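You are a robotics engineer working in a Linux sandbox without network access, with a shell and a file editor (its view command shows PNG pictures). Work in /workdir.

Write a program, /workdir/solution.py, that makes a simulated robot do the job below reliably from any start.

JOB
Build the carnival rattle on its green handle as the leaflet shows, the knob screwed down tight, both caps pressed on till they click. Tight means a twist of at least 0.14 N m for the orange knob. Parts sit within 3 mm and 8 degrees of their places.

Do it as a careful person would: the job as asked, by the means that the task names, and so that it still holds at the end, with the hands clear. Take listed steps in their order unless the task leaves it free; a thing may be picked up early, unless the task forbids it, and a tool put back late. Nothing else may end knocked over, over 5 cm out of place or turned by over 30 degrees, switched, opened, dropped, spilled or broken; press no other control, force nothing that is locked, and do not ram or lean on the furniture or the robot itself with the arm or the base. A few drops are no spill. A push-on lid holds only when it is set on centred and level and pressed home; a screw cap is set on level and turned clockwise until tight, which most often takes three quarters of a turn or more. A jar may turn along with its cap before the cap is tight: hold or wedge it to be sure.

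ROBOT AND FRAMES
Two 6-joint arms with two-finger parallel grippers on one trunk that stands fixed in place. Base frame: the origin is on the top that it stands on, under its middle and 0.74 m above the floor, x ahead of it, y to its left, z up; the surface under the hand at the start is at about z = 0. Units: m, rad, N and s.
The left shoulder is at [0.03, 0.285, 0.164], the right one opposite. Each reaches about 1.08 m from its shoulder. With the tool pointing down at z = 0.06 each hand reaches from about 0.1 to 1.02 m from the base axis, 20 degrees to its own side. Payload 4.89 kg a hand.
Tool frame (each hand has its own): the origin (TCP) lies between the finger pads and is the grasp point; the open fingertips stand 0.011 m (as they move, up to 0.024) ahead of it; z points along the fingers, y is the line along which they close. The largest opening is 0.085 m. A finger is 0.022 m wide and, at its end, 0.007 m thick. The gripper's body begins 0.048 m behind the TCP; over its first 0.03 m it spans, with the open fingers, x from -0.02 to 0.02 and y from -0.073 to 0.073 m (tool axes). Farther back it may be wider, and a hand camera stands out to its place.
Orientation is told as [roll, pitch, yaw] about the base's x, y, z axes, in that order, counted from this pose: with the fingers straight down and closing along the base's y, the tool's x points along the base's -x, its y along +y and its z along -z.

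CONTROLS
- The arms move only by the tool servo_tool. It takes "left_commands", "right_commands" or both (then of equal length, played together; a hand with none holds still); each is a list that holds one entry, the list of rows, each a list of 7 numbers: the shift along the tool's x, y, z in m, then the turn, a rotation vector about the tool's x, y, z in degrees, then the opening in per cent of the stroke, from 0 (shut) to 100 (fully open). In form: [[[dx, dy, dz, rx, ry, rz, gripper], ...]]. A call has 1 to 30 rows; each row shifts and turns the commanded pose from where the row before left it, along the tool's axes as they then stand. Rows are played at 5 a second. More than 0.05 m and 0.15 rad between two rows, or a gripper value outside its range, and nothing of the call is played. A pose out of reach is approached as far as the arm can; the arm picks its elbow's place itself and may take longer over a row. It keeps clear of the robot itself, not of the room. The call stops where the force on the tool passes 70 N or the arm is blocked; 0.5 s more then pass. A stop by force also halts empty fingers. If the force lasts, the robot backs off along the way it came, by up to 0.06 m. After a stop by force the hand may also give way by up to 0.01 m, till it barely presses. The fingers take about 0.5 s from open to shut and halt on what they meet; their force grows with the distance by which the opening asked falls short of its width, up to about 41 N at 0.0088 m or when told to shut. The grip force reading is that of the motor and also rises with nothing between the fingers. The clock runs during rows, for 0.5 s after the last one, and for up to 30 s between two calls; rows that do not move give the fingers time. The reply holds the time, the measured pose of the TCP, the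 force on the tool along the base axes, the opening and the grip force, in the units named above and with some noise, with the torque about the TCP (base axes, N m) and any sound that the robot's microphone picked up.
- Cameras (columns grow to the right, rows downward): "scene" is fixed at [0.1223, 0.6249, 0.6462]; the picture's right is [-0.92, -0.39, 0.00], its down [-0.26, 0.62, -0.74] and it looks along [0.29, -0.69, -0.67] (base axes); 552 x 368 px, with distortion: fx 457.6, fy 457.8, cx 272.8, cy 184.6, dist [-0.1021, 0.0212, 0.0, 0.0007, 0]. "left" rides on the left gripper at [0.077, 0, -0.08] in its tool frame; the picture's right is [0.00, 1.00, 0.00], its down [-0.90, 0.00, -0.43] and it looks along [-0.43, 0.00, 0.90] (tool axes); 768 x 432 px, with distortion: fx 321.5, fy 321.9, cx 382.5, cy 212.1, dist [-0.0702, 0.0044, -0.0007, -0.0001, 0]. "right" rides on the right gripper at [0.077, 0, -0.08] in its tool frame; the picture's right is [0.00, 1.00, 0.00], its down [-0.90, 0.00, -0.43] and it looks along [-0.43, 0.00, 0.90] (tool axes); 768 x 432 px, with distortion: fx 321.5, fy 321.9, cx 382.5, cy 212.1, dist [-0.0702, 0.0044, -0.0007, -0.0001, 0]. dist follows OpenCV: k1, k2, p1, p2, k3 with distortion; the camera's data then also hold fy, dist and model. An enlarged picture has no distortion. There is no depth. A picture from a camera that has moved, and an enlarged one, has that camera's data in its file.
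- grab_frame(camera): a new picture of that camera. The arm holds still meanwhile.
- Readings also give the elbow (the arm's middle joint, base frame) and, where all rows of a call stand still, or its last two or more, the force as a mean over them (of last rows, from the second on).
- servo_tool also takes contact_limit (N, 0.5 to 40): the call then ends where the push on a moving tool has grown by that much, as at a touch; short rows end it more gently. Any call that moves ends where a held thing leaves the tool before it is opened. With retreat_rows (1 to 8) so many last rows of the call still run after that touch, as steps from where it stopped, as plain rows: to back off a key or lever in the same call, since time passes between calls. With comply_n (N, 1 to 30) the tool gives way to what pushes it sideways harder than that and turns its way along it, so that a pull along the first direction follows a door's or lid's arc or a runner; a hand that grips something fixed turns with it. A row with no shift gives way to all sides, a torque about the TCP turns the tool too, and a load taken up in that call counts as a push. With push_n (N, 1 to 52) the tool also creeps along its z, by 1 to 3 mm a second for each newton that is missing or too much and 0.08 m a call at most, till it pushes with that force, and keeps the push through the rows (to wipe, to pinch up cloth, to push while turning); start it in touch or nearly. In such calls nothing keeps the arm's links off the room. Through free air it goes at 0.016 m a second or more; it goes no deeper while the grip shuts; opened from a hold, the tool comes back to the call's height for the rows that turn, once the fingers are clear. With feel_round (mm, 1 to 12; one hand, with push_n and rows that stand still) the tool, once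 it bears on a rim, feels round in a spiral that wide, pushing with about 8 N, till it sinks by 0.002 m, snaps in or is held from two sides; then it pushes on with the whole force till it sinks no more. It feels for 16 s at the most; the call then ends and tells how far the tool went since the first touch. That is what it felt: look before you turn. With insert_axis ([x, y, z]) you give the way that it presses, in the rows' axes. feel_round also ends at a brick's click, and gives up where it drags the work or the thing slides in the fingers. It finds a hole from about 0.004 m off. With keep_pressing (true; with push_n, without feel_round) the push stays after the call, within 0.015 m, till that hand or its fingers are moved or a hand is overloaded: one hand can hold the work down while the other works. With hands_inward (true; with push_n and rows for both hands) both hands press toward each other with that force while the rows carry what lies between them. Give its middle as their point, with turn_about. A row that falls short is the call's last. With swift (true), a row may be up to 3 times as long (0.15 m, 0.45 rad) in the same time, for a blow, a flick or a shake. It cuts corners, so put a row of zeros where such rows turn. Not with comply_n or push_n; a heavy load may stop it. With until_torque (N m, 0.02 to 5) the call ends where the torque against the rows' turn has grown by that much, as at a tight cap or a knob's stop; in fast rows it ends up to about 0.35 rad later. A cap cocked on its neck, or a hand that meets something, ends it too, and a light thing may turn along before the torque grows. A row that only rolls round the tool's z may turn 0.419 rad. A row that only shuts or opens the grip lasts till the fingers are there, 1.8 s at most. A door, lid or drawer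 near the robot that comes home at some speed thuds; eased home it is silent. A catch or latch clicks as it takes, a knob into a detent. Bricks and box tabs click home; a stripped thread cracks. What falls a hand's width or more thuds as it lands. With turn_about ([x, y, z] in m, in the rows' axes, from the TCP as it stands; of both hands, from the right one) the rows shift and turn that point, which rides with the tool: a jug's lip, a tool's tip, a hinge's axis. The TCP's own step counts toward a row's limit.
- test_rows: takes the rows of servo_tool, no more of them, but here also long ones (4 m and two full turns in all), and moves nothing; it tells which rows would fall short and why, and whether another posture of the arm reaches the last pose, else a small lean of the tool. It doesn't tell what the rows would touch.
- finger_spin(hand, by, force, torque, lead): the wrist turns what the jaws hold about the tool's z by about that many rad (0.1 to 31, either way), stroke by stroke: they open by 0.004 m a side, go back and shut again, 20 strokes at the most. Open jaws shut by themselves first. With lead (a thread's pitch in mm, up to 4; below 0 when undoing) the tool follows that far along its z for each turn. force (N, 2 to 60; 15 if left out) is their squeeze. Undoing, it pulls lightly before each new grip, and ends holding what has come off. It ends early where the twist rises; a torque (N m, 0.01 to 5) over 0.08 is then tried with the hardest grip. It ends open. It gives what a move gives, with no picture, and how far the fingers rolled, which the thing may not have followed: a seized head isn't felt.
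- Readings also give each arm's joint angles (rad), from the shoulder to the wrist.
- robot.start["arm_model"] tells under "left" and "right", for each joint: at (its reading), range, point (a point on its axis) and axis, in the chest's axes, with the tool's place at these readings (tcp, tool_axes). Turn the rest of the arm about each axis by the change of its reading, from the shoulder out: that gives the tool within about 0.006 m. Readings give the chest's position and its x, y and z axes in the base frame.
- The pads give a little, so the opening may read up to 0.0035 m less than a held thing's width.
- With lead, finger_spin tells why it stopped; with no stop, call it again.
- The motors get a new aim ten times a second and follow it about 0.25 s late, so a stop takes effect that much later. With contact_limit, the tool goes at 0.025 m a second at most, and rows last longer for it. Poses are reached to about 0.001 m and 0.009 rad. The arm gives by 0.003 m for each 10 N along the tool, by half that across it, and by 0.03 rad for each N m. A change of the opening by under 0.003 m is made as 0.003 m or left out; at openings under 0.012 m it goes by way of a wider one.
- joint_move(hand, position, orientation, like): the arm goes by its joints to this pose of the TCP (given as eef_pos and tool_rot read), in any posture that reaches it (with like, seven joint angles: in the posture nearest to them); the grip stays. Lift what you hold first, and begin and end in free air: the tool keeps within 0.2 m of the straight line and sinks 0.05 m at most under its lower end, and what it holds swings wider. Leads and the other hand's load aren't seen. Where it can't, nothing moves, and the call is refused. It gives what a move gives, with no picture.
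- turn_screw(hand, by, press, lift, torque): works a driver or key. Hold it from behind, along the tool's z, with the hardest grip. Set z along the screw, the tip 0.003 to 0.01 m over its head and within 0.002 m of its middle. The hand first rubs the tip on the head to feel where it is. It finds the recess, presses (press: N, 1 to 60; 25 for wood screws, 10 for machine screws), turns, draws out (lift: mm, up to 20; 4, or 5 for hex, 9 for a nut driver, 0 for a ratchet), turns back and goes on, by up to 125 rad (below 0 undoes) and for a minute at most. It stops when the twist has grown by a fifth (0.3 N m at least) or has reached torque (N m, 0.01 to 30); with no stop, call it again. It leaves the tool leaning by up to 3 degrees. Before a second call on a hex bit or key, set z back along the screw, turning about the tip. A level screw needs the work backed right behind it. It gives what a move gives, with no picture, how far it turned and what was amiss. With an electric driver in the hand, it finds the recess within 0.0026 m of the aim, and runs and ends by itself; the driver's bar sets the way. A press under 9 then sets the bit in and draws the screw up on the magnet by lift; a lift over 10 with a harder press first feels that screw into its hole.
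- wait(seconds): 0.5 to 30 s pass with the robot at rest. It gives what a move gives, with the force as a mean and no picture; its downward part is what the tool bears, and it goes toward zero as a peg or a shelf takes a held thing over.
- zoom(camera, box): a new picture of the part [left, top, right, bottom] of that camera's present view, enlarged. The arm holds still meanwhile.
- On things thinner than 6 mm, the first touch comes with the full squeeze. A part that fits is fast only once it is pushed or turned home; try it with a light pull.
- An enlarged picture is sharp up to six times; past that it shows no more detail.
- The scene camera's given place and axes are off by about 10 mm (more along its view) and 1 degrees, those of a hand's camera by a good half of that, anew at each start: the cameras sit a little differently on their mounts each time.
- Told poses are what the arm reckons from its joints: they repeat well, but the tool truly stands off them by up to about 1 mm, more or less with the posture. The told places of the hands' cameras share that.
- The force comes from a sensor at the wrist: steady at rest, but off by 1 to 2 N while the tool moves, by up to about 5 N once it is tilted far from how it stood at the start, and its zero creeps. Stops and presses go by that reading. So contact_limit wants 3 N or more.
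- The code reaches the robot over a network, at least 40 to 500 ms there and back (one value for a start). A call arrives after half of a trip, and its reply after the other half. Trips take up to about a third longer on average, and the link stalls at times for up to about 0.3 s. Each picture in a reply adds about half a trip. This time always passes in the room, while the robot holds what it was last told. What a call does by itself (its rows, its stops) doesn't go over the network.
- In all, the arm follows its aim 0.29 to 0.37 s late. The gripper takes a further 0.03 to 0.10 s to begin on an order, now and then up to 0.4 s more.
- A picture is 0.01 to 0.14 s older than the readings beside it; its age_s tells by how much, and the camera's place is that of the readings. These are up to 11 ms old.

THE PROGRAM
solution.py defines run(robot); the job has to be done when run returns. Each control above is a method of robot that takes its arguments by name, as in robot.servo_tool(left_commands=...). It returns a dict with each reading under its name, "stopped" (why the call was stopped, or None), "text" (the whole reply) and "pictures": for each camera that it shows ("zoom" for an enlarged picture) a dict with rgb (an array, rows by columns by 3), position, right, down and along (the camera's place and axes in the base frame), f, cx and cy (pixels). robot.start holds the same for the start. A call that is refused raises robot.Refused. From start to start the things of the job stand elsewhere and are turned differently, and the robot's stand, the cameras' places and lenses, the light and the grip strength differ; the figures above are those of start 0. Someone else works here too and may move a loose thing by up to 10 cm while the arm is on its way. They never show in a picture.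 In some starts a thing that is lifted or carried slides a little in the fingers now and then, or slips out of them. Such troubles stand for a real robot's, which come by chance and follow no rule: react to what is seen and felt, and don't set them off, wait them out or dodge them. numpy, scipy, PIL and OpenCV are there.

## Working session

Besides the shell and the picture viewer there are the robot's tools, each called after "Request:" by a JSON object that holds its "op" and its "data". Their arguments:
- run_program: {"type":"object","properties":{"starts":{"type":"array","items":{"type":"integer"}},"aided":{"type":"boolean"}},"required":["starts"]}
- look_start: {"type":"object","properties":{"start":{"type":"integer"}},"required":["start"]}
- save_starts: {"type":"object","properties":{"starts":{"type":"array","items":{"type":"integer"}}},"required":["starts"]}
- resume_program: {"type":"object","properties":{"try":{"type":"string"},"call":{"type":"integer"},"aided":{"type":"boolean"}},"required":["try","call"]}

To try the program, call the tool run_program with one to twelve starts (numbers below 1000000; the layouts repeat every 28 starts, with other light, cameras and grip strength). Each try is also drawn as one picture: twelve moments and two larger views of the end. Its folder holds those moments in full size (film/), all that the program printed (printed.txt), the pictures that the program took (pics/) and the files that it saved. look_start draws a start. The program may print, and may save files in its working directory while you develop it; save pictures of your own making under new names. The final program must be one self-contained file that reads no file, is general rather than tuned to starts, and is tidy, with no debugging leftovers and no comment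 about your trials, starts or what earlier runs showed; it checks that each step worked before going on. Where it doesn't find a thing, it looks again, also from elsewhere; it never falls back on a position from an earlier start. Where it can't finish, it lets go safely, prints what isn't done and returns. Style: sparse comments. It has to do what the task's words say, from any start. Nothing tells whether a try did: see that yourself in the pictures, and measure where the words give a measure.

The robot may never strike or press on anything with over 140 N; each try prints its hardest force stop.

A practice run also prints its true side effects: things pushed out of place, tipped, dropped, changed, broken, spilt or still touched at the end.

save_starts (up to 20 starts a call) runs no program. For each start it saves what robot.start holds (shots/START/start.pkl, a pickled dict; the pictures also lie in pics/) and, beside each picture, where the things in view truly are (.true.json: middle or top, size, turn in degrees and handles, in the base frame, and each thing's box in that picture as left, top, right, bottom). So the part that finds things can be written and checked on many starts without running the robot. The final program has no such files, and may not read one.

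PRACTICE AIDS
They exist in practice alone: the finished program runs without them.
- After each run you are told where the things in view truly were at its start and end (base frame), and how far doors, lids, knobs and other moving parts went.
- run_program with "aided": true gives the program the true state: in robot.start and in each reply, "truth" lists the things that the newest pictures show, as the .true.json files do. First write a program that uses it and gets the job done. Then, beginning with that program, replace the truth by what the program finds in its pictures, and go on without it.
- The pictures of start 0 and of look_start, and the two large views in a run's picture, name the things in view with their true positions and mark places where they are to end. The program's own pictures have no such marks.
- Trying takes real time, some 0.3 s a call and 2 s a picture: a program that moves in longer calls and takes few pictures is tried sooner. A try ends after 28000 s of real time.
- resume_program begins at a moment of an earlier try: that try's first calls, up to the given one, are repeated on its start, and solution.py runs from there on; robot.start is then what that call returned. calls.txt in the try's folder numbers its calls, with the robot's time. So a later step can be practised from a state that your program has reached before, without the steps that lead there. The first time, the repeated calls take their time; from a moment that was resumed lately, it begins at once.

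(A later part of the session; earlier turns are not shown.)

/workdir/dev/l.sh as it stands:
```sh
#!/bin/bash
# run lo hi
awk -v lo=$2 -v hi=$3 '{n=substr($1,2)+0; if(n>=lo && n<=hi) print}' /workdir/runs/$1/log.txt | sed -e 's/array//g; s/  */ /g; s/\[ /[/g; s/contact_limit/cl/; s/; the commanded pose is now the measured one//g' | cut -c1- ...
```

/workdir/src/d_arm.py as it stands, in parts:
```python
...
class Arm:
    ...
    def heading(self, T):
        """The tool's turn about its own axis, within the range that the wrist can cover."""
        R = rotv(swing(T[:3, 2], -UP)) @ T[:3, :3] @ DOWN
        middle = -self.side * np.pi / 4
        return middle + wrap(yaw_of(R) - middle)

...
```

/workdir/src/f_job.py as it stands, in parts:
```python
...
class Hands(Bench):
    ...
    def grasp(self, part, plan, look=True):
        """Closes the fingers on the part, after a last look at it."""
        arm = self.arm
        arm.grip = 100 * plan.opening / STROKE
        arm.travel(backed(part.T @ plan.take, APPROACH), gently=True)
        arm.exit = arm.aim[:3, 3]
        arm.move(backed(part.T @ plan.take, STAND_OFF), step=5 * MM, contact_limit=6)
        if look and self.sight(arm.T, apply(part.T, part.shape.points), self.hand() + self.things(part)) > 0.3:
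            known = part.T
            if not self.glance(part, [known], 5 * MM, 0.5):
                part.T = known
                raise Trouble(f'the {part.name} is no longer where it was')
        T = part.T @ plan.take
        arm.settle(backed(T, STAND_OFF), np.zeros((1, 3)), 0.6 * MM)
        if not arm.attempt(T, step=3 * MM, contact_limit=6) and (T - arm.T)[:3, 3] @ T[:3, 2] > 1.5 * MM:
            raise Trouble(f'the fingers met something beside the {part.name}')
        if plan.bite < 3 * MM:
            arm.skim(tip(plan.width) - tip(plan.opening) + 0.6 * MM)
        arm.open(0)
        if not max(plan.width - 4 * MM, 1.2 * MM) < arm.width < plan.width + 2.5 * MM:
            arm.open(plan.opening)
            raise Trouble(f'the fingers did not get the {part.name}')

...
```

Request:
{"op": "run_program", "data": {"starts": [9,10,11,12,13,14], "aided": true}}

```text
start 9: the program ran to its end; ended at 1137 s after 639 calls; force stops 1, the hardest at 70 N; side effects: none; picture: runs/026_start9/film.png
truly, at the start (base frame, m): blue side plate middle [0.418, 0.172, 0.04], turned -90.0 degrees; yellow cog middle [0.268, -0.022, 0.023], turned -46.0 degrees; purple slotted block middle [0.331, 0.243, 0.023], turned 159.0 degrees; thin wooden tongue middle [0.418, -0.02, 0.026], turned -90.0 degrees; red checked side plate middle [0.418, -0.208, 0.022], turned -90.0 degrees; white washer middle [0.348, -0.155, 0.021], turned -90.0 degrees; orange knob middle [0.339, -0.015, 0.02], turned 139.0 degrees; pink cap middle [0.365, -0.124, 0.017], turned 166.0 degrees; pink cap middle [0.393, -0.035, 0.017], turned -147.0 degrees; rattle leaflet middle [0.616, -0.093, 0.133], turned -90.0 degrees; rattle work board middle [0.343, -0.02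, 0.05], turned -90.0 degrees; rattle handle middle [0.288, 0.035, 0.082], turned -90.0 degrees
truly, at the end (base frame, m): blue side plate middle [0.304, 0.001, 0.117], turned -89.0 degrees; yellow cog middle [0.303, 0.059, 0.114], turned -180.0 degrees; purple slotted block middle [0.304, -0.059, 0.114], turned -89.0 degrees; thin wooden tongue middle [0.394, 0.095, 0.013], turned -117.0 degrees; red checked side plate middle [0.431, -0.185, 0.022], turned -90.0 degrees; white washer middle [0.362, -0.131, 0.021], turned -90.0 degrees; orange knob middle [0.351, 0.169, 0.02], turned -180.0 degrees; pink cap middle [0.379, -0.1, 0.017], turned 166.0 degrees; pink cap middle [0.407, -0.011, 0.017], turned -147.0 degrees; folded teal t-shirt middle [0.313, -0.555, 0.031], turned -89.0 degrees; folded teal t-shirt middle [0.323, -0.551, 0.01], turned -91.0 degrees; teal painting t-shirt middle [0.57, -0.514, 0.036], its own corners (two of the hem, then the upper outer ends) [[0.649, -0.51, 0.005], [0.577, -0.518, 0.005], [0.521, -0.416, 0.005], [0.625, -0.591, 0.005]], the middle of its top edge [0.486, -0.491, 0.009], 20% lying open; red tape gun middle [0.187, -0.786, 0.029], turned 10.0 degrees; shirt basket middle [0.573, -0.505, 0.045], turned 90.0 degrees
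dropped tongue at call 155 z 215
[156] Trying again: the tongue slipped out of the fingers
[286] Trying again: the fingers did not get the tongue
[349] Trying again: the fingers did not get the tongue
[379] Trying again: the fingers did not get the tongue
[416] Trying again: the left arm did not arrive: stopped in row 10 (right hand): the held thing left the tool; the commanded pose is now the measured one
[418] Trying again: the tongue slipped out of the fingers
[445] Trying again: the fingers did not get the tongue
[473] Trying again: the fingers did not get the tongue
dropped tongue at call 499 z 214
[500] Trying again: the tongue slipped out of the fingers
[528] Trying again: the fingers did not get the tongue
[558] Trying again: the fingers did not get the tongue
[635] Trying again: the fingers met something beside the tongue
[635] Giving up (too many tries). Not fitted: tongue, checked plate, washer, knob, first cap, second cap
[639] end 1137 s, cpu 188

start 10: the program ran to its end; ended at 3221 s after 1515 calls; force stops 0; side effects: none; picture: runs/026_start10/film.png
truly, at the start (base frame, m): blue side plate middle [0.418, 0.172, 0.04], turned -90.0 degrees; yellow cog middle [0.254, 0.14, 0.023], turned 23.0 degrees; purple slotted block middle [0.243, 0.225, 0.023], turned 35.0 degrees; thin wooden tongue middle [0.418, -0.02, 0.026], turned -90.0 degrees; red checked side plate middle [0.418, -0.208, 0.022], turned -90.0 degrees; white washer middle [0.348, -0.155, 0.021], turned -90.0 degrees; orange knob middle [0.302, -0.138, 0.02], turned 174.0 degrees; pink cap middle [0.254, -0.119, 0.017], turned -54.0 degrees; pink cap middle [0.258, -0.156, 0.017], turned 35.0 degrees; rattle leaflet middle [0.628, -0.076, 0.133], turned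 -89.0 degrees; rattle handle middle [0.288, 0.035, 0.082], turned -90.0 degrees; rattle work board middle [0.343, -0.02, 0.05], turned -90.0 degrees; teal painting t-shirt middle [0.57, -0.514, 0.036], its own corners (two of the hem, then the upper outer ends) [[0.649, -0.51, 0.005], [0.577, -0.518, 0.005], [0.521, -0.416, 0.005], [0.625, -0.591, 0.005]], the middle of its top edge [0.486, -0.491, 0.009], 20% lying open; shirt basket middle [0.573, -0.505, 0.045], turned 90.0 degrees
truly, at the end (base frame, m): blue side plate middle [0.288, -0.024, 0.117], turned -90.0 degrees; yellow cog middle [0.288, 0.035, 0.114], turned 0.0 degrees; purple slotted block middle [0.288, -0.084, 0.114], turned -90.0 degrees; thin wooden tongue middle [0.309, -0.121, 0.082], turned -90.0 degrees; red checked side plate middle [0.418, -0.208, 0.022], turned -90.0 degrees; white washer middle [0.348, -0.155, 0.021], turned -90.0 degrees; orange knob middle [0.302, -0.138, 0.02], turned 174.0 degrees; pink cap middle [0.299, -0.205, 0.017], turned -54.0 degrees; pink cap middle [0.258, -0.156, 0.017], turned 35.0 degrees; folded teal t-shirt middle [0.313, -0.555, 0.031], turned -89.0 degrees; folded teal t-shirt middle [0.323, -0.551, 0.01], turned -91.0 degrees; teal painting t-shirt middle [0.57, -0.514, 0.036], its own corners (two of the hem, then the upper outer ends) [[0.649, -0.51, 0.005], [0.577, -0.518, 0.005], [0.521, -0.416, 0.005], [0.625, -0.591, 0.005]], the middle of its top edge [0.486, -0.491, 0.009], 20% lying open; red tape gun middle [0.187, -0.786, 0.029], turned 10.0 degrees; shirt basket middle [0.573, -0.505, 0.045], turned 90.0 degrees
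dropped tongue at call 168 z 216
[169] Trying again: the tongue slipped out of the fingers
[301] Trying again: the tongue was not found
[421] Trying again: the tongue was not found
[501] Trying again: the tongue was not found
[591] Trying again: the tongue was not found
[790] Trying again: the tongue was not found
[879] Trying again: the tongue was not found
[1026] Trying again: the tongue was not found
[1128] Trying again: the tongue was not found
[1225] Trying again: the tongue was not found
[1316] Trying again: the tongue was not found
[1514] Trying again: there is no way to take the tongue
[1514] Giving up (too many tries). Not fitted: tongue, checked plate, washer, knob, first cap, second cap
[1515] end 3221 s, cpu 1395

start 11: the program ran to its end; ended at 1889 s after 979 calls; force stops 1, the hardest at 70 N; side effects: none; picture: runs/026_start11/film.png
truly, at the start (base frame, m): blue side plate middle [0.418, 0.172, 0.04], turned -90.0 degrees; yellow cog middle [0.262, 0.121, 0.023], turned 108.0 degrees; purple slotted block middle [0.315, 0.22, 0.023], turned 37.0 degrees; thin wooden tongue middle [0.418, -0.02, 0.026], turned -90.0 degrees; red checked side plate middle [0.418, -0.208, 0.022], turned -90.0 degrees; white washer middle [0.348, -0.155, 0.021], turned -90.0 degrees; orange knob middle [0.376, -0.047, 0.02], turned -104.0 degrees; pink cap middle [0.275, -0.109, 0.017], turned -119.0 degrees; pink cap middle [0.301, -0.159, 0.017], turned -177.0 degrees; rattle leaflet middle [0.604, 0.075, 0.133], turned -95.0 degrees; rattle handle middle [0.288, 0.035, 0.082], turned -90.0 degrees; rattle work board middle [0.343, -0.02, 0.05], turned -90.0 degrees
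truly, at the end (base frame, m): blue side plate middle [0.288, -0.024, 0.117], turned -90.0 degrees; yellow cog middle [0.288, 0.035, 0.114], turned 90.0 degrees; purple slotted block middle [0.289, -0.084, 0.114], turned -90.0 degrees; thin wooden tongue middle [0.371, 0.015, 0.013], turned -90.0 degrees; red checked side plate middle [0.418, -0.208, 0.022], turned -90.0 degrees; white washer middle [0.339, -0.235, 0.013], turned -60.0 degrees; orange knob middle [0.277, 0.184, 0.02], turned 148.0 degrees; pink cap middle [0.278, -0.216, 0.017], turned -156.0 degrees; pink cap middle [0.301, -0.159, 0.017], turned -177.0 degrees; folded teal t-shirt middle [0.313, -0.555, 0.031], turned -89.0 degrees; folded teal t-shirt middle [0.323, -0.551, 0.01], turned -91.0 degrees; teal painting t-shirt middle [0.57, -0.514, 0.036], its own corners (two of the hem, then the upper outer ends) [[0.649, -0.51, 0.005], [0.577, -0.518, 0.005], [0.521, -0.416, 0.005], [0.625, -0.591, 0.005]], the middle of its top edge [0.486, -0.491, 0.009], 20% lying open; red tape gun middle [0.187, -0.786, 0.029], turned 10.0 degrees; shirt basket middle [0.573, -0.505, 0.045], turned 90.0 degrees
[128] Trying again: the block is no longer where it was
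dropped tongue at call 177 z 216
[178] Trying again: the tongue slipped out of the fingers
[333] Trying again: there is no way to take the tongue
[359] Trying again: the fingers did not get the tongue
[388] Trying again: the fingers did not get the tongue
[419] Trying again: the fingers did not get the tongue
[448] Trying again: the fingers did not get the tongue
[477] Trying again: the fingers did not get the tongue
[502] Trying again: the fingers met something beside the tongue
[530] Trying again: the tongue slipped out of the fingers
[683] Trying again: there is no way to take the tongue
[828] Trying again: there is no way to take the tongue
[978] Trying again: there is no way to take the tongue
[978] Giving up (too many tries). Not fitted: tongue, checked plate, washer, knob, first cap, second cap
[979] end 1888 s, cpu 181

start 12: the program ran to its end; ended at 1415 s after 731 calls; force stops 0; side effects: none; picture: runs/026_start12/film.png
truly, at the start (base frame, m): blue side plate middle [0.418, 0.272, 0.04], turned -90.0 degrees; yellow cog middle [0.365, 0.118, 0.023], turned -2.0 degrees; purple slotted block middle [0.285, 0.354, 0.023], turned -107.0 degrees; thin wooden tongue middle [0.418, 0.08, 0.026], turned -90.0 degrees; red checked side plate middle [0.418, -0.108, 0.022], turned -90.0 degrees; white washer middle [0.348, -0.055, 0.021], turned -90.0 degrees; orange knob middle [0.332, 0.046, 0.02], turned -103.0 degrees; pink cap middle [0.301, 0.224, 0.017], turned 94.0 degrees; pink cap middle [0.253, 0.215, 0.017], turned 35.0 degrees; rattle handle middle [0.288, 0.135, 0.082], turned -90.0 degrees; rattle work board middle [0.343, 0.08, 0.05], turned -90.0 degrees; rattle leaflet middle [0.599, 0.159, 0.133], turned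 -91.0 degrees
truly, at the end (base frame, m): blue side plate middle [0.288, 0.077, 0.117], turned -90.0 degrees; yellow cog middle [0.288, 0.135, 0.114], turned 89.0 degrees; purple slotted block middle [0.288, 0.017, 0.114], turned -89.0 degrees; thin wooden tongue middle [0.375, 0.037, 0.013], turned 148.0 degrees; red checked side plate middle [0.418, -0.108, 0.022], turned -90.0 degrees; white washer middle [0.348, -0.055, 0.021], turned -90.0 degrees; orange knob middle [0.296, -0.102, 0.02], turned 32.0 degrees; pink cap middle [0.301, 0.224, 0.017], turned 94.0 degrees; pink cap middle [0.253, 0.215, 0.017], turned 35.0 degrees; red tape gun middle [0.187, -0.686, 0.029], turned 10.0 degrees; carton leaflet middle [0.527, -0.97, 0.133], turned -90.0 degrees; folded teal t-shirt middle [0.313, -0.455, 0.031], turned -89.0 degrees; brown carton left top flap middle [0.278, -0.86, 0.008], turned to 0.0 degrees (shut 90.0, open 0.0); folded teal t-shirt middle [0.323, -0.451, 0.01], turned -91.0 degrees
truly, parts that move: brown carton left top flap turns from 90 (shut) to 0 (open) degrees: 0 at the start, 0 to 0 on the way, 0 at the end
[95] Trying again: the block is no longer where it was
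dropped tongue at call 148 z 215
[149] Trying again: the tongue slipped out of the fingers
dropped tongue at call 291 z 266
[292] Trying again: the tongue slipped out of the fingers
[316] Trying again: the fingers did not get the tongue
[338] Trying again: the right arm did not arrive: stopped in row 15 (right hand): the force on the tool changed by as much as was asked; the commanded pose now lies on the row's line, as far along as the tool got
[403] Trying again: the left arm did not arrive: stopped in row 15 (left hand): the force on the tool changed by as much as was asked; the commanded pose now lies on the row's line, as far along as the tool got
[447] Trying again: the left arm did not arrive: stopped in row 15 (left hand): the force on the tool changed by as much as was asked; the commanded pose now lies on the row's line, as far along as the tool got
[490] Trying again: the left arm did not arrive: stopped in row 15 (left hand): the force on the tool changed by as much as was asked; the commanded pose now lies on the row's line, as far along as the tool got
[533] Trying again: the left arm did not arrive: stopped in row 15 (left hand): the force on the tool changed by as much as was asked; the commanded pose now lies on the row's line, as far along as the tool got
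[619] Trying again: the left arm did not arrive: stopped in row 15 (left hand): the force on the tool changed by as much as was asked; the commanded pose now lies on the row's line, as far along as the tool got
[662] Trying again: the left arm did not arrive: stopped in row 15 (left hand): the force on the tool changed by as much as was asked; the commanded pose now lies on the row's line, as far along as the tool got
[705] Trying again: the left arm did not arrive: stopped in row 15 (left hand): the force on the tool changed by as much as was asked; the commanded pose now lies on the row's line, as far along as the tool got
[727] Trying again: the right arm did not arrive: stopped in row 15 (right hand): the force on the tool changed by as much as was asked; the commanded pose now lies on the row's line, as far along as the tool got
[727] Giving up (too many tries). Not fitted: tongue, checked plate, washer, knob, first cap, second cap
[731] end 1415 s, cpu 103

start 13: the program ran to its end; ended at 954 s after 486 calls; force stops 1, the hardest at 70 N; side effects: none; picture: runs/026_start13/film.png
truly, at the start (base frame, m): blue side plate middle [0.418, 0.222, 0.04], turned -90.0 degrees; yellow cog middle [0.295, 0.168, 0.023], turned -132.0 degrees; purple slotted block middle [0.313, 0.294, 0.023], turned 109.0 degrees; thin wooden tongue middle [0.418, 0.03, 0.026], turned -90.0 degrees; red checked side plate middle [0.418, -0.158, 0.022], turned -90.0 degrees; white washer middle [0.348, -0.105, 0.021], turned -90.0 degrees; orange knob middle [0.273, 0.017, 0.02], turned -106.0 degrees; rattle leaflet middle [0.616, 0.066, 0.133], turned -89.0 degrees; rattle work board middle [0.343, 0.03, 0.05], turned -90.0 degrees; rattle handle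 middle [0.288, 0.085, 0.082], turned -90.0 degrees
truly, at the end (base frame, m): blue side plate middle [0.288, 0.027, 0.117], turned -90.0 degrees; yellow cog middle [0.289, 0.085, 0.114], turned -90.0 degrees; purple slotted block middle [0.289, -0.033, 0.114], turned -90.0 degrees; thin wooden tongue middle [0.379, 0.002, 0.013], turned 6.0 degrees; red checked side plate middle [0.418, -0.158, 0.022], turned -90.0 degrees; white washer middle [0.348, -0.105, 0.021], turned -90.0 degrees; orange knob middle [0.277, -0.153, 0.02], turned -90.0 degrees; pink cap middle [0.299, -0.216, 0.017], turned -152.0 degrees; pink cap middle [0.35, -0.177, 0.017], turned -110.0 degrees; folded teal t-shirt middle [0.313, -0.505, 0.031], turned -89.0 degrees; red tape gun middle [0.187, -0.736, 0.029], turned 10.0 degrees; folded teal t-shirt middle [0.323, -0.501, 0.01], turned -91.0 degrees; teal painting t-shirt middle [0.57, -0.464, 0.036], its own corners (two of the hem, then the upper outer ends) [[0.649, -0.46, 0.005], [0.577, -0.468, 0.005], [0.521, -0.366, 0.005], [0.625, -0.541, 0.005]], the middle of its top edge [0.486, -0.441, 0.009], 20% lying open; shirt basket middle [0.573, -0.455, 0.045], turned 90.0 degrees
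dropped tongue at call 198 z 216
[199] Trying again: the tongue slipped out of the fingers
[303] Trying again: the tongue was not found
dropped tongue at call 348 z 235
[349] Trying again: the tongue slipped out of the fingers
[375] Trying again: the fingers did not get the tongue
[403] Trying again: the fingers did not get the tongue
[435] Trying again: the tongue is not seen in the fingers
[438] Trying again: the tongue is not seen in the fingers
[441] Trying again: the tongue is not seen in the fingers
[444] Trying again: the tongue is not seen in the fingers
[455] Trying again: the fingers met something beside the tongue
[466] Trying again: the fingers met something beside the tongue
[476] Trying again: the fingers met something beside the tongue
[476] Giving up (too many tries). Not fitted: tongue, checked plate, washer, knob, first cap, second cap
[486] end 954 s, cpu 175

start 14: the program ran to its end; ended at 1205 s after 649 calls; force stops 1, the hardest at 70 N; side effects: none; picture: runs/026_start14/film.png
truly, at the start (base frame, m): blue side plate middle [0.418, 0.172, 0.04], turned -90.0 degrees; yellow cog middle [0.258, 0.087, 0.023], turned -117.0 degrees; purple slotted block middle [0.236, 0.193, 0.023], turned 58.0 degrees; thin wooden tongue middle [0.418, -0.02, 0.026], turned -90.0 degrees; red checked side plate middle [0.418, -0.208, 0.022], turned -90.0 degrees; white washer middle [0.348, -0.155, 0.021], turned -90.0 degrees; orange knob middle [0.378, -0.054, 0.02], turned 4.0 degrees; pink cap middle [0.333, 0.043, 0.017], turned -89.0 degrees; pink cap middle [0.264, -0.132, 0.017], turned -74.0 degrees; rattle leaflet middle [0.61, -0.009, 0.133], turned -83.0 degrees; teal painting t-shirt middle [0.57, -0.514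, 0.036], its own corners (two of the hem, then the upper outer ends) [[0.649, -0.509, 0.005], [0.577, -0.518, 0.005], [0.521, -0.416, 0.005], [0.625, -0.591, 0.005]], the middle of its top edge [0.486, -0.491, 0.009], 20% lying open; shirt basket middle [0.573, -0.505, 0.045], turned 90.0 degrees; rattle handle middle [0.288, 0.035, 0.082], turned -90.0 degrees
truly, at the end (base frame, m): blue side plate middle [0.289, -0.023, 0.117], turned -90.0 degrees; yellow cog middle [0.288, 0.035, 0.114], turned -90.0 degrees; purple slotted block middle [0.288, -0.083, 0.114], turned -90.0 degrees; thin wooden tongue middle [0.394, -0.08, 0.013], turned -85.0 degrees; red checked side plate middle [0.418, -0.208, 0.022], turned -90.0 degrees; white washer middle [0.339, -0.226, 0.013], turned -60.0 degrees; orange knob middle [0.347, 0.205, 0.02], turned 90.0 degrees; pink cap middle [0.327, 0.145, 0.017], turned 23.0 degrees; pink cap middle [0.28, -0.194, 0.017], turned -74.0 degrees; folded teal t-shirt middle [0.313, -0.555, 0.031], turned -89.0 degrees; folded teal t-shirt middle [0.323, -0.551, 0.01], turned -91.0 degrees; teal painting t-shirt middle [0.57, -0.514, 0.036], its own corners (two of the hem, then the upper outer ends) [[0.649, -0.509, 0.005], [0.577, -0.518, 0.005], [0.521, -0.416, 0.005], [0.625, -0.591, 0.005]], the middle of its top edge [0.486, -0.491, 0.009], 20% lying open; red tape gun middle [0.187, -0.786, 0.029], turned 10.0 degrees; shirt basket middle [0.573, -0.505, 0.045], turned 90.0 degrees
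dropped tongue at call 173 z 216
[174] Trying again: the tongue slipped out of the fingers
[280] Trying again: the fingers did not get the tongue
[329] Trying again: the fingers did not get the tongue
[359] Trying again: the fingers did not get the tongue
[389] Trying again: the fingers did not get the tongue
[418] Trying again: the fingers did not get the tongue
[448] Trying again: the fingers did not get the tongue
[478] Trying again: the fingers did not get the tongue
[508] Trying again: the fingers did not get the tongue
[584] Trying again: the fingers did not get the tongue
[614] Trying again: the fingers did not get the tongue
[645] Trying again: the fingers did not get the tongue
[645] Giving up (too many tries). Not fitted: tongue, checked plate, washer, knob, first cap, second cap
[649] end 1205 s, cpu 123
```

```bash
cd /workdir; cat > dev/s.sh <<'E'
#!/bin/bash
grep -E "DROP|TRUTH|TROUBLE|\] study|\] plan |> (sweep)|\] held|passed its" runs/$1/log.txt | sed -n '/DROP/,$p' | grep -v "study .* None" | sed -e 's/array//g; s/  */ /g; s/thin wooden //; s/foot_top_z/z/; s/heading.lean//' | cut -c1-${2:-125} | awk '{k=$0; sub(/^\[[^]]*\]/,"",k); if (k!=p) print; p=k}'
E
chmod +x dev/s.sh; dev/s.sh 026_start14 | head -32; echo; dev/s.sh 026_start9 | head -40
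```

```text
[173 341s] DROP tongue [ 86.48 31.02 215.69]
[174 342s] TROUBLE the tongue slipped out of the fingers
[176 346s] TRUTH tongue [93.48 34.62 12.99] {'yaw': -81.0, 'tilt': 90, 'z': [0.011, 0.014]}
[186 351s] study tongue (([93.55, 34.82, 12.6 ]), ([ 9.8, -122.6, -122.6]), 90)
[194 368s] plan right cost 1.03  [(0, 0), (30, 0)] tilt 0 bite 4.0 open 10
[206 394s] held [ 0.72 0.04 21.57] axis [-0.54 -0.11]
[221 422s] plan right cost 0.48  [(-41, 6), (45, 6)] tilt 0 bite 11.3 open 10
[233 452s] held [-0.29 0.04 17.95] axis [6.31 0.26]
[246 481s] >> sweep:tongue
[261 520s] TRUTH tongue [ 21.51 102.65 12.99] {'yaw': -106.0, 'tilt': 90, 'z': [0.011, 0.014]}
[266 524s] study tongue (([ 21.17, 102.73, 12.52]), ([ 89.4, -12.5, -12.5]), 90)
[268 529s] plan left cost 3.31  [(-106, 0), (0, 45)] tilt 45 bite 1.4 open 10
[280 556s] TROUBLE the fingers did not get the tongue
[285 564s] TRUTH tongue [ 21.51 102.65 12.99] {'yaw': -106.0, 'tilt': 90, 'z': [0.011, 0.014]}
[296 571s] study tongue (([ 21.04, 103.3 , 12.14]), ([ 19.3, 125.3, 113.5]), 84)
[299 582s] >> sweep:tongue
[313 614s] TRUTH tongue [44.51 97.64 12.99] {'yaw': -105.0, 'tilt': 90, 'z': [0.011, 0.014]}
[318 618s] study tongue (([43.6 , 97.05, 13.72]), ([ 15.3, 117. , 121. ]), 88)
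[320 626s] plan left cost 6.98  [(75, 6), (0, 45)] tilt 45 bite 1.5 open 10
[328 647s] servo l 2 p [389.5 10.9 38.8] r [-2.3 6.1 74.7] F [-0.6 0. 0.1] M [ 0.01 -0.13 0.02] w 0.0 stopped in row 1 (left 
[329 648s] TROUBLE the fingers did not get the tongue
[334 656s] TRUTH tongue [ 47.51 103.64 12.99] {'yaw': -91.0, 'tilt': 90, 'z': [0.011, 0.014]}
[345 663s] study tongue (([ 46.96, 104.39, 12.62]), ([ 0.6, 126.8, 127. ]), 90)
[347 671s] plan right cost 4.02  [(89, 0), (0, 45)] tilt 45 bite 1.4 open 10
[359 699s] TROUBLE the fingers did not get the tongue
[364 708s] TRUTH tongue [ 47.51 104.64 12.99] {'yaw': -91.0, 'tilt': 90, 'z': [0.011, 0.014]}
[375 714s] study tongue (([ 47.05, 103.73, 12.74]), ([90.1, -0.3, -0.6]), 90)
[377 723s] plan left cost 4.09  [(-91, 0), (0, 45)] tilt 45 bite 1.8 open 10
[389 751s] TROUBLE the fingers did not get the tongue
[394 760s] TRUTH tongue [ 47.51 104.64 12.99] {'yaw': -91.0, 'tilt': 90, 'z': [0.011, 0.014]}
[405 766s] study tongue (([ 47.3 , 104.46, 12.62]), ([ 0.7, 126.8, 126.9]), 90)
[407 774s] plan right cost 4.07  [(89, 0), (0, 45)] tilt 45 bite 1.4 open 10

[155 267s] DROP tongue [ 88.1 -16.59 214.85]
[156 269s] TROUBLE the tongue slipped out of the fingers
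[158 272s] TRUTH tongue [130.43 -29.79 22.05] {'yaw': -90.0, 'tilt': 24, 'z': [0.011, 0.032]}
[227 397s] study tongue (([129.69, -29.2 , 21.95]), ([ -0.3, -35. , -176.1]), 22)
[233 421s] >> sweep:tongue
[248 458s] TRUTH tongue [181.44 -30.66 13.05] {'yaw': -82.0, 'tilt': 90, 'z': [0.011, 0.014]}
[272 501s] study tongue (([180.89, -30.11, 12.58]), ([89.8, 6.5, 6.7]), 90)
[275 506s] plan right cost 3.25  [(98, 0), (0, 45)] tilt 45 bite 1.5 open 10
[285 529s] servo r 2 p [ 263.3 -190.2 46.6] r [-0.1 0.2 98.1] F [-1.1 -0.3 5.6] M [-0.02 0.08 -0.02] w 0.0059 stopped in row 
[286 530s] TROUBLE the fingers did not get the tongue
[291 539s] TRUTH tongue [181.45 -37.66 13.05] {'yaw': -78.0, 'tilt': 90, 'z': [0.011, 0.014]}
[309 564s] study tongue (([ 40.46, -9.1 , 100.7 ]), ([ 0. , -111.8, -141. ]), 77)
[312 577s] >> sweep:tongue
[326 615s] TRUTH tongue [182.45 -35.66 13.05] {'yaw': -78.0, 'tilt': 90, 'z': [0.011, 0.014]}
[332 626s] study tongue (([182.13, -35.36, 12.58]), ([89.7, 9.2, 9.4]), 90)
[335 631s] plan right cost 3.26  [(102, 0), (0, 45)] tilt 45 bite 1.5 open 10
[349 659s] TROUBLE the fingers did not get the tongue
[354 667s] TRUTH tongue [183.45 -37.66 13.05] {'yaw': -80.0, 'tilt': 90, 'z': [0.011, 0.014]}
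[364 672s] study tongue (([182.58, -37.52, 12.71]), ([89.7, 8.1, 8.4]), 90)
[367 677s] plan right cost 3.2  [(100, 0), (180, 45)] tilt 45 bite 1.7 open 10
[379 702s] TROUBLE the fingers did not get the tongue
[384 710s] TRUTH tongue [182.45 -36.66 13.05] {'yaw': -79.0, 'tilt': 90, 'z': [0.011, 0.014]}
[394 716s] study tongue (([182.4 , -36.66, 12.6 ]), ([ 11.6, -121.7, -121.7]), 90)
[397 721s] plan right cost 3.25  [(101, 0), (180, 45)] tilt 45 bite 1.6 open 10
[411 751s] held [-45.2 0.05 21.36] axis [ 0.05 -57.3 ]
[413 759s] TROUBLE the left arm did not arrive: stopped in row 10 (right hand): the held thing left the tool; the commanded p
[417 766s] plan right cost 2.28  [(180, 45)] tilt 45 bite 1000.0 open -22
[418 767s] TROUBLE the tongue slipped out of the fingers
[420 774s] TRUTH tongue [ 2.16 83.9 13.05] {'yaw': 28.0, 'tilt': 90, 'z': [0.011, 0.014]}
[430 778s] study tongue (([ 0.83, 83.74, 12.55]), ([54. , 89.1, 89.1]), 90)
[432 784s] plan left cost 6.98  [(-153, 0), (0, 45)] tilt 45 bite 1.4 open 10
[445 811s] TROUBLE the fingers did not get the tongue
[450 821s] TRUTH tongue [ 7.15 86.91 13.05] {'yaw': 27.0, 'tilt': 90, 'z': [0.011, 0.014]}
[460 826s] study tongue (([ 6.48, 86.65, 12.51]), ([ 79.9, -49.1, -49.1]), 90)
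[462 831s] plan right cost 6.96  [(207, 0), (0, 45)] tilt 45 bite 1.4 open 10
[473 856s] TROUBLE the fingers did not get the tongue
[478 867s] TRUTH tongue [ 7.15 87.91 22.05] {'yaw': 27.0, 'tilt': 0, 'z': [0.011, 0.034]}
[488 872s] study tongue (([ 6.26, 88.09, 22.08]), ([ -0.1, 0.1, 116.6]), 0)
[489 872s] plan right cost 1.18  [(26, 14), (90, 14)] tilt 0 bite 17.9 open 10
[499 895s] DROP tongue [ 78.96 0.69 213.75]
```

```bash
cd /workdir && (dev/l.sh 026_start14 273 280 150; dev/l.sh 026_start14 353 359 150; dev/l.sh 026_start14 384 389 150; echo 9; dev/l.sh 026_start9 281 286 250;  dev/l.sh 026_start9 342 349 150; dev/l.sh 026_start9 402 418 190; echo OLD;  dev/l.sh 025_start7 193 200 150; dev/l.sh 025_start7 235 241 150) | grep -v ">>\|PRINT\|\] glance"
```

```text
[273 544s] servo l 4 p [404.3 58.5 63. ] r [0. 0.2 -106. ] F [-1.1 -0.4 0. ] M [0.05 -0.17 0.02] w 0.032 
[274 547s] servo l 10 {'cl': 6} p [403.6 58.4 36.6] r [0. 0.2 -106. ] F [-1.2 0. 0.4] M [-0.01 -0.19 0.03] w 0.032 
[275 549s] servo l 9 {'cl': 4} p [403.5 58.6 34.4] r [0. 0.1 -106. ] F [-1.5 0.4 0.9] M [-0.07 -0.22 0.03] w 0.032 stopped in row 5 (left hand): the f
[276 550s] servo l 2 p [403.6 58.5 35.4] r [0. 0.2 -106. ] F [-1.3 0.4 0.2] M [-0.07 -0.19 0.03] w 0.032 
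[277 551s] servo l 2 p [403.6 58.5 35.4] r [0. 0.2 -106. ] F [-1.5 0.3 0.3] M [-0.06 -0.23 0.02] w 0.032 
[278 552s] servo l 2 p [403.7 58.5 36.4] r [0. 0.2 -106. ] F [-1.4 -0.1 -0.2] M [0. -0.22 0.02] w 0.032 
[279 554s] servo l 2 p [403.7 58.6 37.7] r [0. -0.3 -106. ] F [-2. 0.4 4.8] M [-0.03 -0.19 0.01] w 0.0 
[280 556s] servo l 2 p [403.7 58.6 37.8] r [0. -0.3 -106. ] F [-1. 0. 0.1] M [-0.01 -0.18 0. ] w 0.032 
[280 556s] TROUBLE the fingers did not get the tongue
[353 689s] servo r 4 p [392.5 41.7 62.7] r [-0.1 0.2 89.5] F [-0.1 -1.4 0.5] M [0.17 -0.01 -0.02] w 0.032 stops so far: 1, the hardest at 70 N
[354 692s] servo r 10 {'cl': 6} p [392.5 41.6 37.4] r [-0.2 -0.2 89.5] F [0.3 -0.5 0.6] M [0.04 0.05 -0.01] w 0.032 stops so far: 1, the hardest at 70
[355 694s] servo r 9 {'cl': 4} p [392.6 41.8 34.4] r [-0.2 -0.2 89.5] F [0.1 0.7 0.5] M [-0.1 0.06 -0.02] w 0.032 stopped in row 7 (right hand): the f
[356 695s] servo r 2 p [392.4 41.6 35.2] r [-0.3 -0.2 89.5] F [0.1 0.3 -0.1] M [-0.06 0.01 -0.02] w 0.032 stops so far: 1, the hardest at 70 N
[357 696s] servo r 2 p [392.6 41.6 36.3] r [-0.3 -0.2 89.5] F [0.2 -0.3 0.2] M [0.01 0.03 -0.02] w 0.032 stops so far: 1, the hardest at 70 N
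[358 698s] servo r 2 p [392.8 41.9 37.7] r [-0.3 -0.2 89.5] F [0. -0.9 4.8] M [0.04 0.12 -0.02] w 0.0 stops so far: 1, the hardest at 70 N
[359 699s] servo r 2 p [392.8 41.9 37.7] r [-0.3 -0.2 89.5] F [0.2 -1.6 0.2] M [0.2 0.04 -0.03] w 0.032 stops so far: 1, the hardest at 70 N
[359 699s] TROUBLE the fingers did not get the tongue
[384 744s] servo l 9 {'cl': 4} p [393.6 42.3 34.4] r [0.2 0.3 -90.8] F [-1.3 0.1 0.9] M [-0.07 -0.15 0.02] w 0.0323 stopped in row 6 (left hand): the 
[385 745s] servo l 2 p [393.4 42.1 35.4] r [0.3 0.4 -90.8] F [-1.1 -0.4 0. ] M [0.01 -0.17 0.03] w 0.0323 stops so far: 1, the hardest at 70 N
[386 747s] servo l 2 p [393.4 42.1 35.4] r [0.3 0.4 -90.8] F [-1.1 -0.1 0.3] M [-0.02 -0.18 0.03] w 0.0323 stops so far: 1, the hardest at 70 N
[387 748s] servo l 2 p [393.4 42.4 36.2] r [0.3 0.3 -90.8] F [-1.5 -0.1 -0.3] M [-0.01 -0.23 0.02] w 0.0323 stops so far: 1, the hardest at 70 N
[388 750s] servo l 2 p [393.5 42.2 37.6] r [0.3 0.3 -90.8] F [-2.4 0.2 4.3] M [-0.05 -0.23 0. ] w 0.0 stops so far: 1, the hardest at 70 N
[389 751s] servo l 2 p [393.5 42.2 37.7] r [0.3 0.3 -90.8] F [-1.4 -0.2 -0.1] M [0. -0.21 0. ] w 0.032 stops so far: 1, the hardest at 70 N
[389 751s] TROUBLE the fingers did not get the tongue
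9
[281 523s] servo r 10 {'cl': 6} p [263.8 -190.4 38. ] r [-0.2 0.2 98.1] F [-0.2 -0.4 0.6] M [0.06 -0.04 0.02] w 0.0326 
[282 525s] servo r 9 {'cl': 4} p [263.6 -190.2 34.6] r [-0.2 0.1 98.1] F [0. -0.3 1.2] M [0.1 -0.03 -0.02] w 0.0326 stopped in row 6 (right hand): the force on the tool changed by as much as was asked; the commanded pose now lies on the row's line, a
[283 526s] servo r 2 p [263.7 -190.3 35.5] r [-0.3 0.2 98.1] F [-0.2 -0.3 0.4] M [0.07 -0.04 -0.01] w 0.0326 
[284 527s] servo r 2 p [263.9 -190.1 36.7] r [-0.3 0.1 98.1] F [-0.1 -0.3 0.4] M [0.08 -0.03 0. ] w 0.0326 
[285 529s] servo r 2 p [263.3 -190.2 46.6] r [-0.1 0.2 98.1] F [-1.1 -0.3 5.6] M [-0.02 0.08 -0.02] w 0.0059 stopped in row 1 (right hand): the force on the tool passed its limit at 70 N (the readings are from after the stop) stops so far: 1, the har
[286 530s] servo r 2 p [263.3 -190.6 46.7] r [-0.2 0.5 98.1] F [0.1 -0.4 0.6] M [0.06 0. 0. ] w 0.0318 stops so far: 1, the hardest at 70 N
[286 530s] TROUBLE the fingers did not get the tongue
[342 648s] servo r 4 p [261.7 -191.7 62.7] r [-0.1 0.1 101.6] F [-0.4 -0.1 0.3] M [0.03 -0.08 0.01] w 0.0318 stops so far: 1, the hardest at 70 N
[343 650s] servo r 4 p [260.9 -193. 62.7] r [0.3 -0.2 102.1] F [0.1 -0.4 0.4] M [0.08 0. -0.01] w 0.0318 stops so far: 1, the hardest at 70 N
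[344 652s] servo r 10 {'cl': 6} p [260.3 -192.6 37. ] r [-0.1 0.1 101.6] F [-0.1 -0.6 0.6] M [0.09 -0.04 -0.02] w 0.0318 stops so far: 1, the hardest 
[345 654s] servo r 9 {'cl': 4} p [260.6 -192.6 34.6] r [-0.1 0.1 101.6] F [-0.4 -0.6 0.7] M [0.11 -0.07 -0.02] w 0.0318 stopped in row 5 (right hand):
[346 655s] servo r 2 p [260.5 -192.5 35.4] r [-0.1 0.1 101.6] F [-0.6 -0.5 0.4] M [0.09 -0.1 -0.02] w 0.0318 stops so far: 1, the hardest at 70 N
[347 656s] servo r 2 p [260.8 -192.6 36.5] r [-0.1 0.1 101.6] F [-0.3 -0.6 0.5] M [0.09 -0.06 -0.01] w 0.0318 stops so far: 1, the hardest at 70 N
[348 657s] servo r 2 p [260.6 -192.7 37.9] r [-0.1 0.1 101.6] F [-1. -1.1 5.1] M [0.12 -0.02 0. ] w 0.0 stops so far: 1, the hardest at 70 N
[349 659s] servo r 2 p [260.5 -192.7 38. ] r [-0.1 0.1 101.6] F [-0.2 -0.5 0.1] M [0.09 -0.04 -0.02] w 0.0318 stops so far: 1, the hardest at 70 N
[349 659s] TROUBLE the fingers did not get the tongue
[402 736s] servo r 4 p [259.2 -191.1 64. ] r [0.2 0.2 100.6] F [-0.3 0. 0.5] M [0.01 -0.08 0. ] w 0.0318 stops so far: 1, the hardest at 70 N
[403 739s] servo r 10 {'cl': 6} p [259.6 -191.1 37.9] r [0.2 0.2 100.6] F [-0.5 -0.4 1. ] M [0.08 -0.08 0. ] w 0.0318 stops so far: 1, the hardest at 70 N
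[404 741s] servo r 9 {'cl': 4} p [259.6 -190.8 34.5] r [0.2 0.2 100.6] F [-0.5 -0.3 1.1] M [0.07 -0.09 -0.01] w 0.0318 stopped in row 6 (right hand): the force on the tool changed by as much
[405 742s] servo r 2 p [259.4 -191.1 35.7] r [0.2 0.2 100.6] F [-0.6 -0.7 0.3] M [0.11 -0.1 -0.02] w 0.0318 stops so far: 1, the hardest at 70 N
[406 743s] servo r 2 p [259.4 -191.1 35.8] r [0.2 0.2 100.6] F [-0.5 -0.2 0.4] M [0.07 -0.1 -0.02] w 0.0218 stops so far: 1, the hardest at 70 N
[407 745s] servo r 6 p [259.4 -192. 55.9] r [0.2 0.2 100.6] F [-0.2 -0.3 -0.1] M [0.05 -0.03 -0.02] w 0.0218 stops so far: 1, the hardest at 70 N
[408 746s] servo r 4 p [259.5 -191.8 106.6] r [0.2 0.2 100.6] F [-0.3 -0.1 0.2] M [0.03 -0.06 -0.02] w 0.0218 stops so far: 1, the hardest at 70 N
[409 748s] servo r 4 p [259. -192. 209.2] r [0. 0.2 100.6] F [-0.3 -0.6 -0.1] M [0.09 -0.06 -0.04] w 0.0218 stops so far: 1, the hardest at 70 N
[410 751s] servo r 13 p [423.8 -17.1 287.1] r [-45.3 0.1 -180. ] F [1.3 -1.3 0.6] M [0. 0.11 0.08] w 0.0218 stops so far: 1, the hardest at 70 N
[411 751s] fit 411 hand_over:tongue/measure_hold 0.85 229 (([37.07, 90.62, 272. ]), ([34.11, -35.16, -83.11]))
[411 751s] held [-45.2 0.05 21.36] axis [0.05 -57.3 ]
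[412 756s] servo l 17 p [365.4 60.7 334. ] r [-44.2 1. 1.3] F [-1. -0.3 -0.7] M [-0.01 -0.06 0.08] w 0.0207 stops so far: 1, the hardest at 70 N
[413 759s] servo l 10 {'cl': 6} p [365.8 29.8 302.9] r [-44.6 1.3 1.3] F [-1.4 -0.3 0.1] M [0.07 -0.11 0.12] w 0.0207 stopped in row 10 (right hand): the held thing left the tool heard: thud
[413 759s] TROUBLE the left arm did not arrive: stopped in row 10 (right hand): the held thing left the tool
[414 760s] servo l 6 p [366.2 43.7 317.2] r [-44.6 1.2 1.3] F [-1.1 -0.6 -0.7] M [0.01 -0.1 0.08] w 0.0207 stops so far: 1, the hardest at 70 N
[415 762s] servo l 3 p [365.1 59.7 335.4] r [-44.6 1.2 1.3] F [-0.6 -0.1 -0.7] M [-0.02 -0.02 0.01] w 0.0207 stops so far: 1, the hardest at 70 N
[416 766s] servo l 17 p [420.4 680.5 379.9] r [-0.1 0.1 -0.3] F [0.6 0. 0. ] M [0. 0.05 -0.02] w 0.0207 stops so far: 1, the hardest at 70 N
[416 766s] > fit:tongue
[417 766s] plan right cost 2.28 heading/lean [(180, 45)] tilt 45 bite 1000.0 open -22
[418 767s] servo r 2 p [423.2 -15.1 284.8] r [-45.2 0.1 180. ] F [1.6 -1.5 0.6] M [0.03 0.13 0.13] w 0.0 stops so far: 1, the hardest at 70 N
[418 767s] TROUBLE the tongue slipped out of the fingers
[418 767s] > fit:tongue
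OLD
[193 395s] servo l 4 p [388.1 46.5 62.5] r [0.4 0. -97.3] F [0.6 -0.8 0.6] M [0.11 0.09 0.01] w 0.032 
[194 398s] servo l 10 {'cl': 6} p [387.8 46.7 36.4] r [-0.1 0. -97.3] F [0.3 -0.5 1.9] M [0.08 0.04 0. ] w 0.032 
[195 399s] servo l 5 {'cl': 4} p [387.9 46.5 34.6] r [0. 0. -97.3] F [-0.3 -1.1 3.3] M [0.22 0.02 0.01] w 0.032 
[196 401s] servo l 3 {'cl': 4} p [388.1 46.5 34.6] r [-0.1 0. -97.3] F [0.2 -1.8 1.1] M [0.24 0.06 -0.01] w 0.032 stopped in row 3 (left hand): the fo
[197 402s] servo l 2 p [387.9 46.4 35.7] r [-0.1 0. -97.3] F [0.3 -1.3 0.7] M [0.17 0.06 0.01] w 0.032 
[198 403s] servo l 2 p [387.8 46.4 35.8] r [-0.1 0. -97.3] F [0.1 -0.9 1. ] M [0.14 0.04 0.01] w 0.0224 
[199 405s] servo l 5 p [388.7 46.4 56.1] r [-0.1 0. -97.3] F [0.3 -0.8 -0.4] M [0.12 0.05 -0.02] w 0.0224 
[200 407s] servo l 4 p [388.7 47.6 107.3] r [-0.1 0. -97.3] F [-0.3 -0.8 -0.1] M [0.11 -0.04 -0.03] w 0.0221 
[235 484s] servo l 4 p [342.5 148.5 63.6] r [0.1 0.4 -76. ] F [0.6 -0.8 0.1] M [0.12 0.1 0. ] w 0.0333 
[236 487s] servo l 10 {'cl': 6} p [342.4 148.3 37.8] r [0.1 0.4 -76. ] F [-0.2 -1.6 0.1] M [0.24 -0.04 0.01] w 0.0333 
[237 489s] servo l 6 {'cl': 4} p [342.3 148.4 34.6] r [0.1 0.4 -76. ] F [0.9 -1.1 0.4] M [0.17 0.11 0. ] w 0.0333 stopped in row 5 (left hand): the fo
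[238 490s] servo l 2 p [342.3 148.4 35.7] r [0.1 0.4 -76. ] F [0.4 -1.4 0.2] M [0.21 0.07 0.01] w 0.0333 
[239 492s] servo l 2 p [342.3 148.4 35.9] r [0.1 0.4 -76. ] F [0.6 -0.9 0.9] M [0.13 0.09 0.01] w 0.0224 
[240 494s] servo l 6 p [342.4 148.3 56. ] r [0.1 0.4 -76. ] F [0.7 -0.8 -1.2] M [0.13 0.08 0. ] w 0.0224 
[241 496s] servo l 4 p [342.7 148.1 106.2] r [0.1 0.4 -76. ] F [-0.4 -0.9 -1. ] M [0.13 -0.04 0. ] w 0.0224 
```

```bash
cd /workdir && dev/s.sh 026_start9 | tail -n +41; grep -E "servo" runs/026_start9/log.txt | awk '{n=substr($1,2)+0; if(n>=558) print}' | sed -e 's/array//g; s/  */ /g; s/contact_limit/cl/; s/stops so far.*//' | grep -E "cl'|stopped" | cut -c1-190; echo; dev/s.sh 026_start10 | head -24
```

```text
[500 896s] TROUBLE the tongue slipped out of the fingers
[502 900s] TRUTH tongue [-31.86 89.82 13.05] {'yaw': -118.0, 'tilt': 90, 'z': [0.011, 0.014]}
[512 904s] study tongue (([-32.52, 90.23, 12.55]), ([ 27.6, 111.7, 111.9]), 90)
[516 912s] plan left cost 4.13  [(62, 0), (0, 45)] tilt 45 bite 1.4 open 10
[528 938s] TROUBLE the fingers did not get the tongue
[533 945s] TRUTH tongue [-31.86 90.82 13.05] {'yaw': -118.0, 'tilt': 90, 'z': [0.011, 0.014]}
[543 950s] study tongue (([-31.84, 90.38, 12.58]), ([ 88.1, -22.3, -22.1]), 90)
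[546 960s] plan left cost 4.48  [(-118, 0), (0, 45)] tilt 45 bite 1.4 open 10
[558 986s] TROUBLE the fingers did not get the tongue
[563 995s] TRUTH tongue [-31.86 89.82 13.05] {'yaw': -118.0, 'tilt': 90, 'z': [0.011, 0.014]}
[573 1000s] study tongue (([-32.17, 90.23, 12.59]), ([ 30.3, 119.1, 104.8]), 83)
[579 1010s] plan right cost 0.79  [(6, 14), (45, 14)] tilt 0 bite 10.4 open 10
[590 1035s] held [ 0.07 0.16 19.4 ] axis [14.41 -0.11]
[607 1071s] >> sweep:tongue
[622 1102s] TRUTH tongue [-59.9 105.75 13.05] {'yaw': -117.0, 'tilt': 90, 'z': [0.011, 0.014]}
[627 1106s] study tongue (([-60.6 , 105.68, 12.61]), ([ 88.1, -21.3, -21.2]), 90)
[630 1113s] plan left cost 3.32  [(-117, 0), (0, 45)] tilt 45 bite 1.6 open 10
[635 1128s] TROUBLE the fingers met something beside the tongue
[581 1022s] servo r 20 {'cl': 8} p [362.5 -13.7 108. ] r [ 0.3 13.9 6.1] F [-0.4 -0.3 0.6] M [ 0.08 -0.08 0.01] w 0.0377 
[582 1024s] servo r 10 {'cl': 6} p [352.4 -16. 63.9] r [-0.1 14.1 5.5] F [-0.5 -0.3 0.2] M [ 0.08 -0.09 -0.01] w 0.0377 
[584 1027s] servo r 10 {'cl': 6} p [346.5 -16.9 38.9] r [-0.1 14.1 5.5] F [-0.6 -0.4 0.1] M [ 0.11 -0.1 -0.02] w 0.0377 
[592 1043s] servo r 30 {'cl': 8} p [342. 147.9 67.7] r [-0.2 14.3 44.8] F [-0.7 0. -0.2] M [ 0.04 -0.13 0.01] w 0.0281 
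[593 1045s] servo r 5 {'cl': 8} p [342. 148. 48.2] r [-0.2 14.3 44.8] F [-0.8 -0.4 0.1] M [ 0.08 -0.15 0.01] w 0.0281 
[594 1046s] servo r 6 {'cl': 5} p [341.7 148. 38.9] r [-0.2 14.3 44.8] F [-0.5 -0.3 0. ] M [ 0.09 -0.09 0.02] w 0.0281 
[611 1084s] servo l 21 {'cl': 8} p [372.8 -21.6 99.9] r [ -0.1 30.3 -30.3] F [-0.3 0.5 0.2] M [-0.11 -0.06 -0.02] w 0.0 
[612 1087s] servo l 15 {'cl': 6} p [342.8 -4.2 41. ] r [ -0.1 30.3 -30.3] F [ 0. 0.9 -0.2] M [-0.13 0. 0.02] w 0.0 
[613 1089s] servo l 9 {'cl': 4} p [343. -4.1 37. ] r [ -0.1 30.3 -30.3] F [ 0.4 1. -0.1] M [-0.14 0.04 0.04] w 0.0 stopped in row 6 (left hand): the force on the tool changed by as much as w
[616 1095s] servo l 15 {'cl': 10} p [368.4 39.3 37.9] r [ -0.6 30.2 -30.5] F [-2.8 -5.7 0.6] M [-0.25 0.03 -0.01] w 0.0 
[632 1124s] servo l 19 {'cl': 8} p [372.9 57.8 106.2] r [ 0. 0.1 -117.4] F [ 0.6 -0.6 0.9] M [ 0.04 0.06 -0.04] w 0.0326 
[633 1126s] servo l 10 {'cl': 6} p [373.8 57.3 62.2] r [ -0.1 0. -117.4] F [0.7 0.4 1.3] M [-0.07 0.05 -0.06] w 0.0326 
[635 1128s] servo l 10 {'cl': 6} p [375. 57.5 55.2] r [ -0.7 -0.2 -117.5] F [ 2.1 -0.8 1.1] M [ 0.05 0.21 -0.03] w 0.0326 stopped in row 5 (left hand): the force on the tool changed by as mu

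[168 303s] DROP tongue [118.47 20.46 215.37]
[169 304s] TROUBLE the tongue slipped out of the fingers
[171 307s] TRUTH tongue [154.77 20.46 81.67] {'yaw': -90.0, 'tilt': 58, 'z': [0.028, 0.136]}
[190 340s] study tongue (([ 71.18, -8.42, 100.45]), ([ -1.2, 107.8, 143.5]), 74)
[194 347s] study knob (([171.87, 14.11, 20.04]), ([ 0.1, -0.2, 83.8]), 0)
[197 357s] >> sweep:tongue
[212 395s] TRUTH tongue [154.77 20.46 81.67] {'yaw': -90.0, 'tilt': 58, 'z': [0.028, 0.136]}
[301 582s] TROUBLE the tongue was not found
[303 587s] TRUTH tongue [154.77 20.46 81.67] {'yaw': -90.0, 'tilt': 58, 'z': [0.028, 0.136]}
[322 619s] study tongue (([ 37.8 , -18.74, 87.03]), ([ 0.2, -0.4, -179.8]), 0)
[326 626s] study knob (([171.77, 13.96, 20.02]), ([ 0. , -0.1, 113.6]), 0)
[329 644s] >> sweep:tongue
[343 679s] TRUTH tongue [154.77 20.46 81.67] {'yaw': -90.0, 'tilt': 58, 'z': [0.028, 0.136]}
[421 844s] TROUBLE the tongue was not found
[423 851s] TRUTH tongue [154.77 20.46 81.67] {'yaw': -90.0, 'tilt': 58, 'z': [0.028, 0.136]}
[441 872s] study knob (([171.8 , 13.62, 20.02]), ([ 0.1, -0.1, 113.2]), 0)
[443 879s] TRUTH tongue [154.77 20.46 81.67] {'yaw': -90.0, 'tilt': 58, 'z': [0.028, 0.136]}
[501 1000s] TROUBLE the tongue was not found
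[503 1006s] TRUTH tongue [154.77 20.46 81.67] {'yaw': -90.0, 'tilt': 58, 'z': [0.028, 0.136]}
[521 1030s] study knob (([171.8 , 13.77, 20.01]), ([ 0. , -0. , 83.8]), 0)
[523 1036s] TRUTH tongue [154.77 20.46 81.67] {'yaw': -90.0, 'tilt': 58, 'z': [0.028, 0.136]}
[591 1195s] TROUBLE the tongue was not found
[593 1201s] TRUTH tongue [154.77 20.46 81.67] {'yaw': -90.0, 'tilt': 58, 'z': [0.028, 0.136]}
[619 1248s] study knob (([171.86, 14.09, 20.03]), ([ 0.2, -0. , 84.3]), 0)
```

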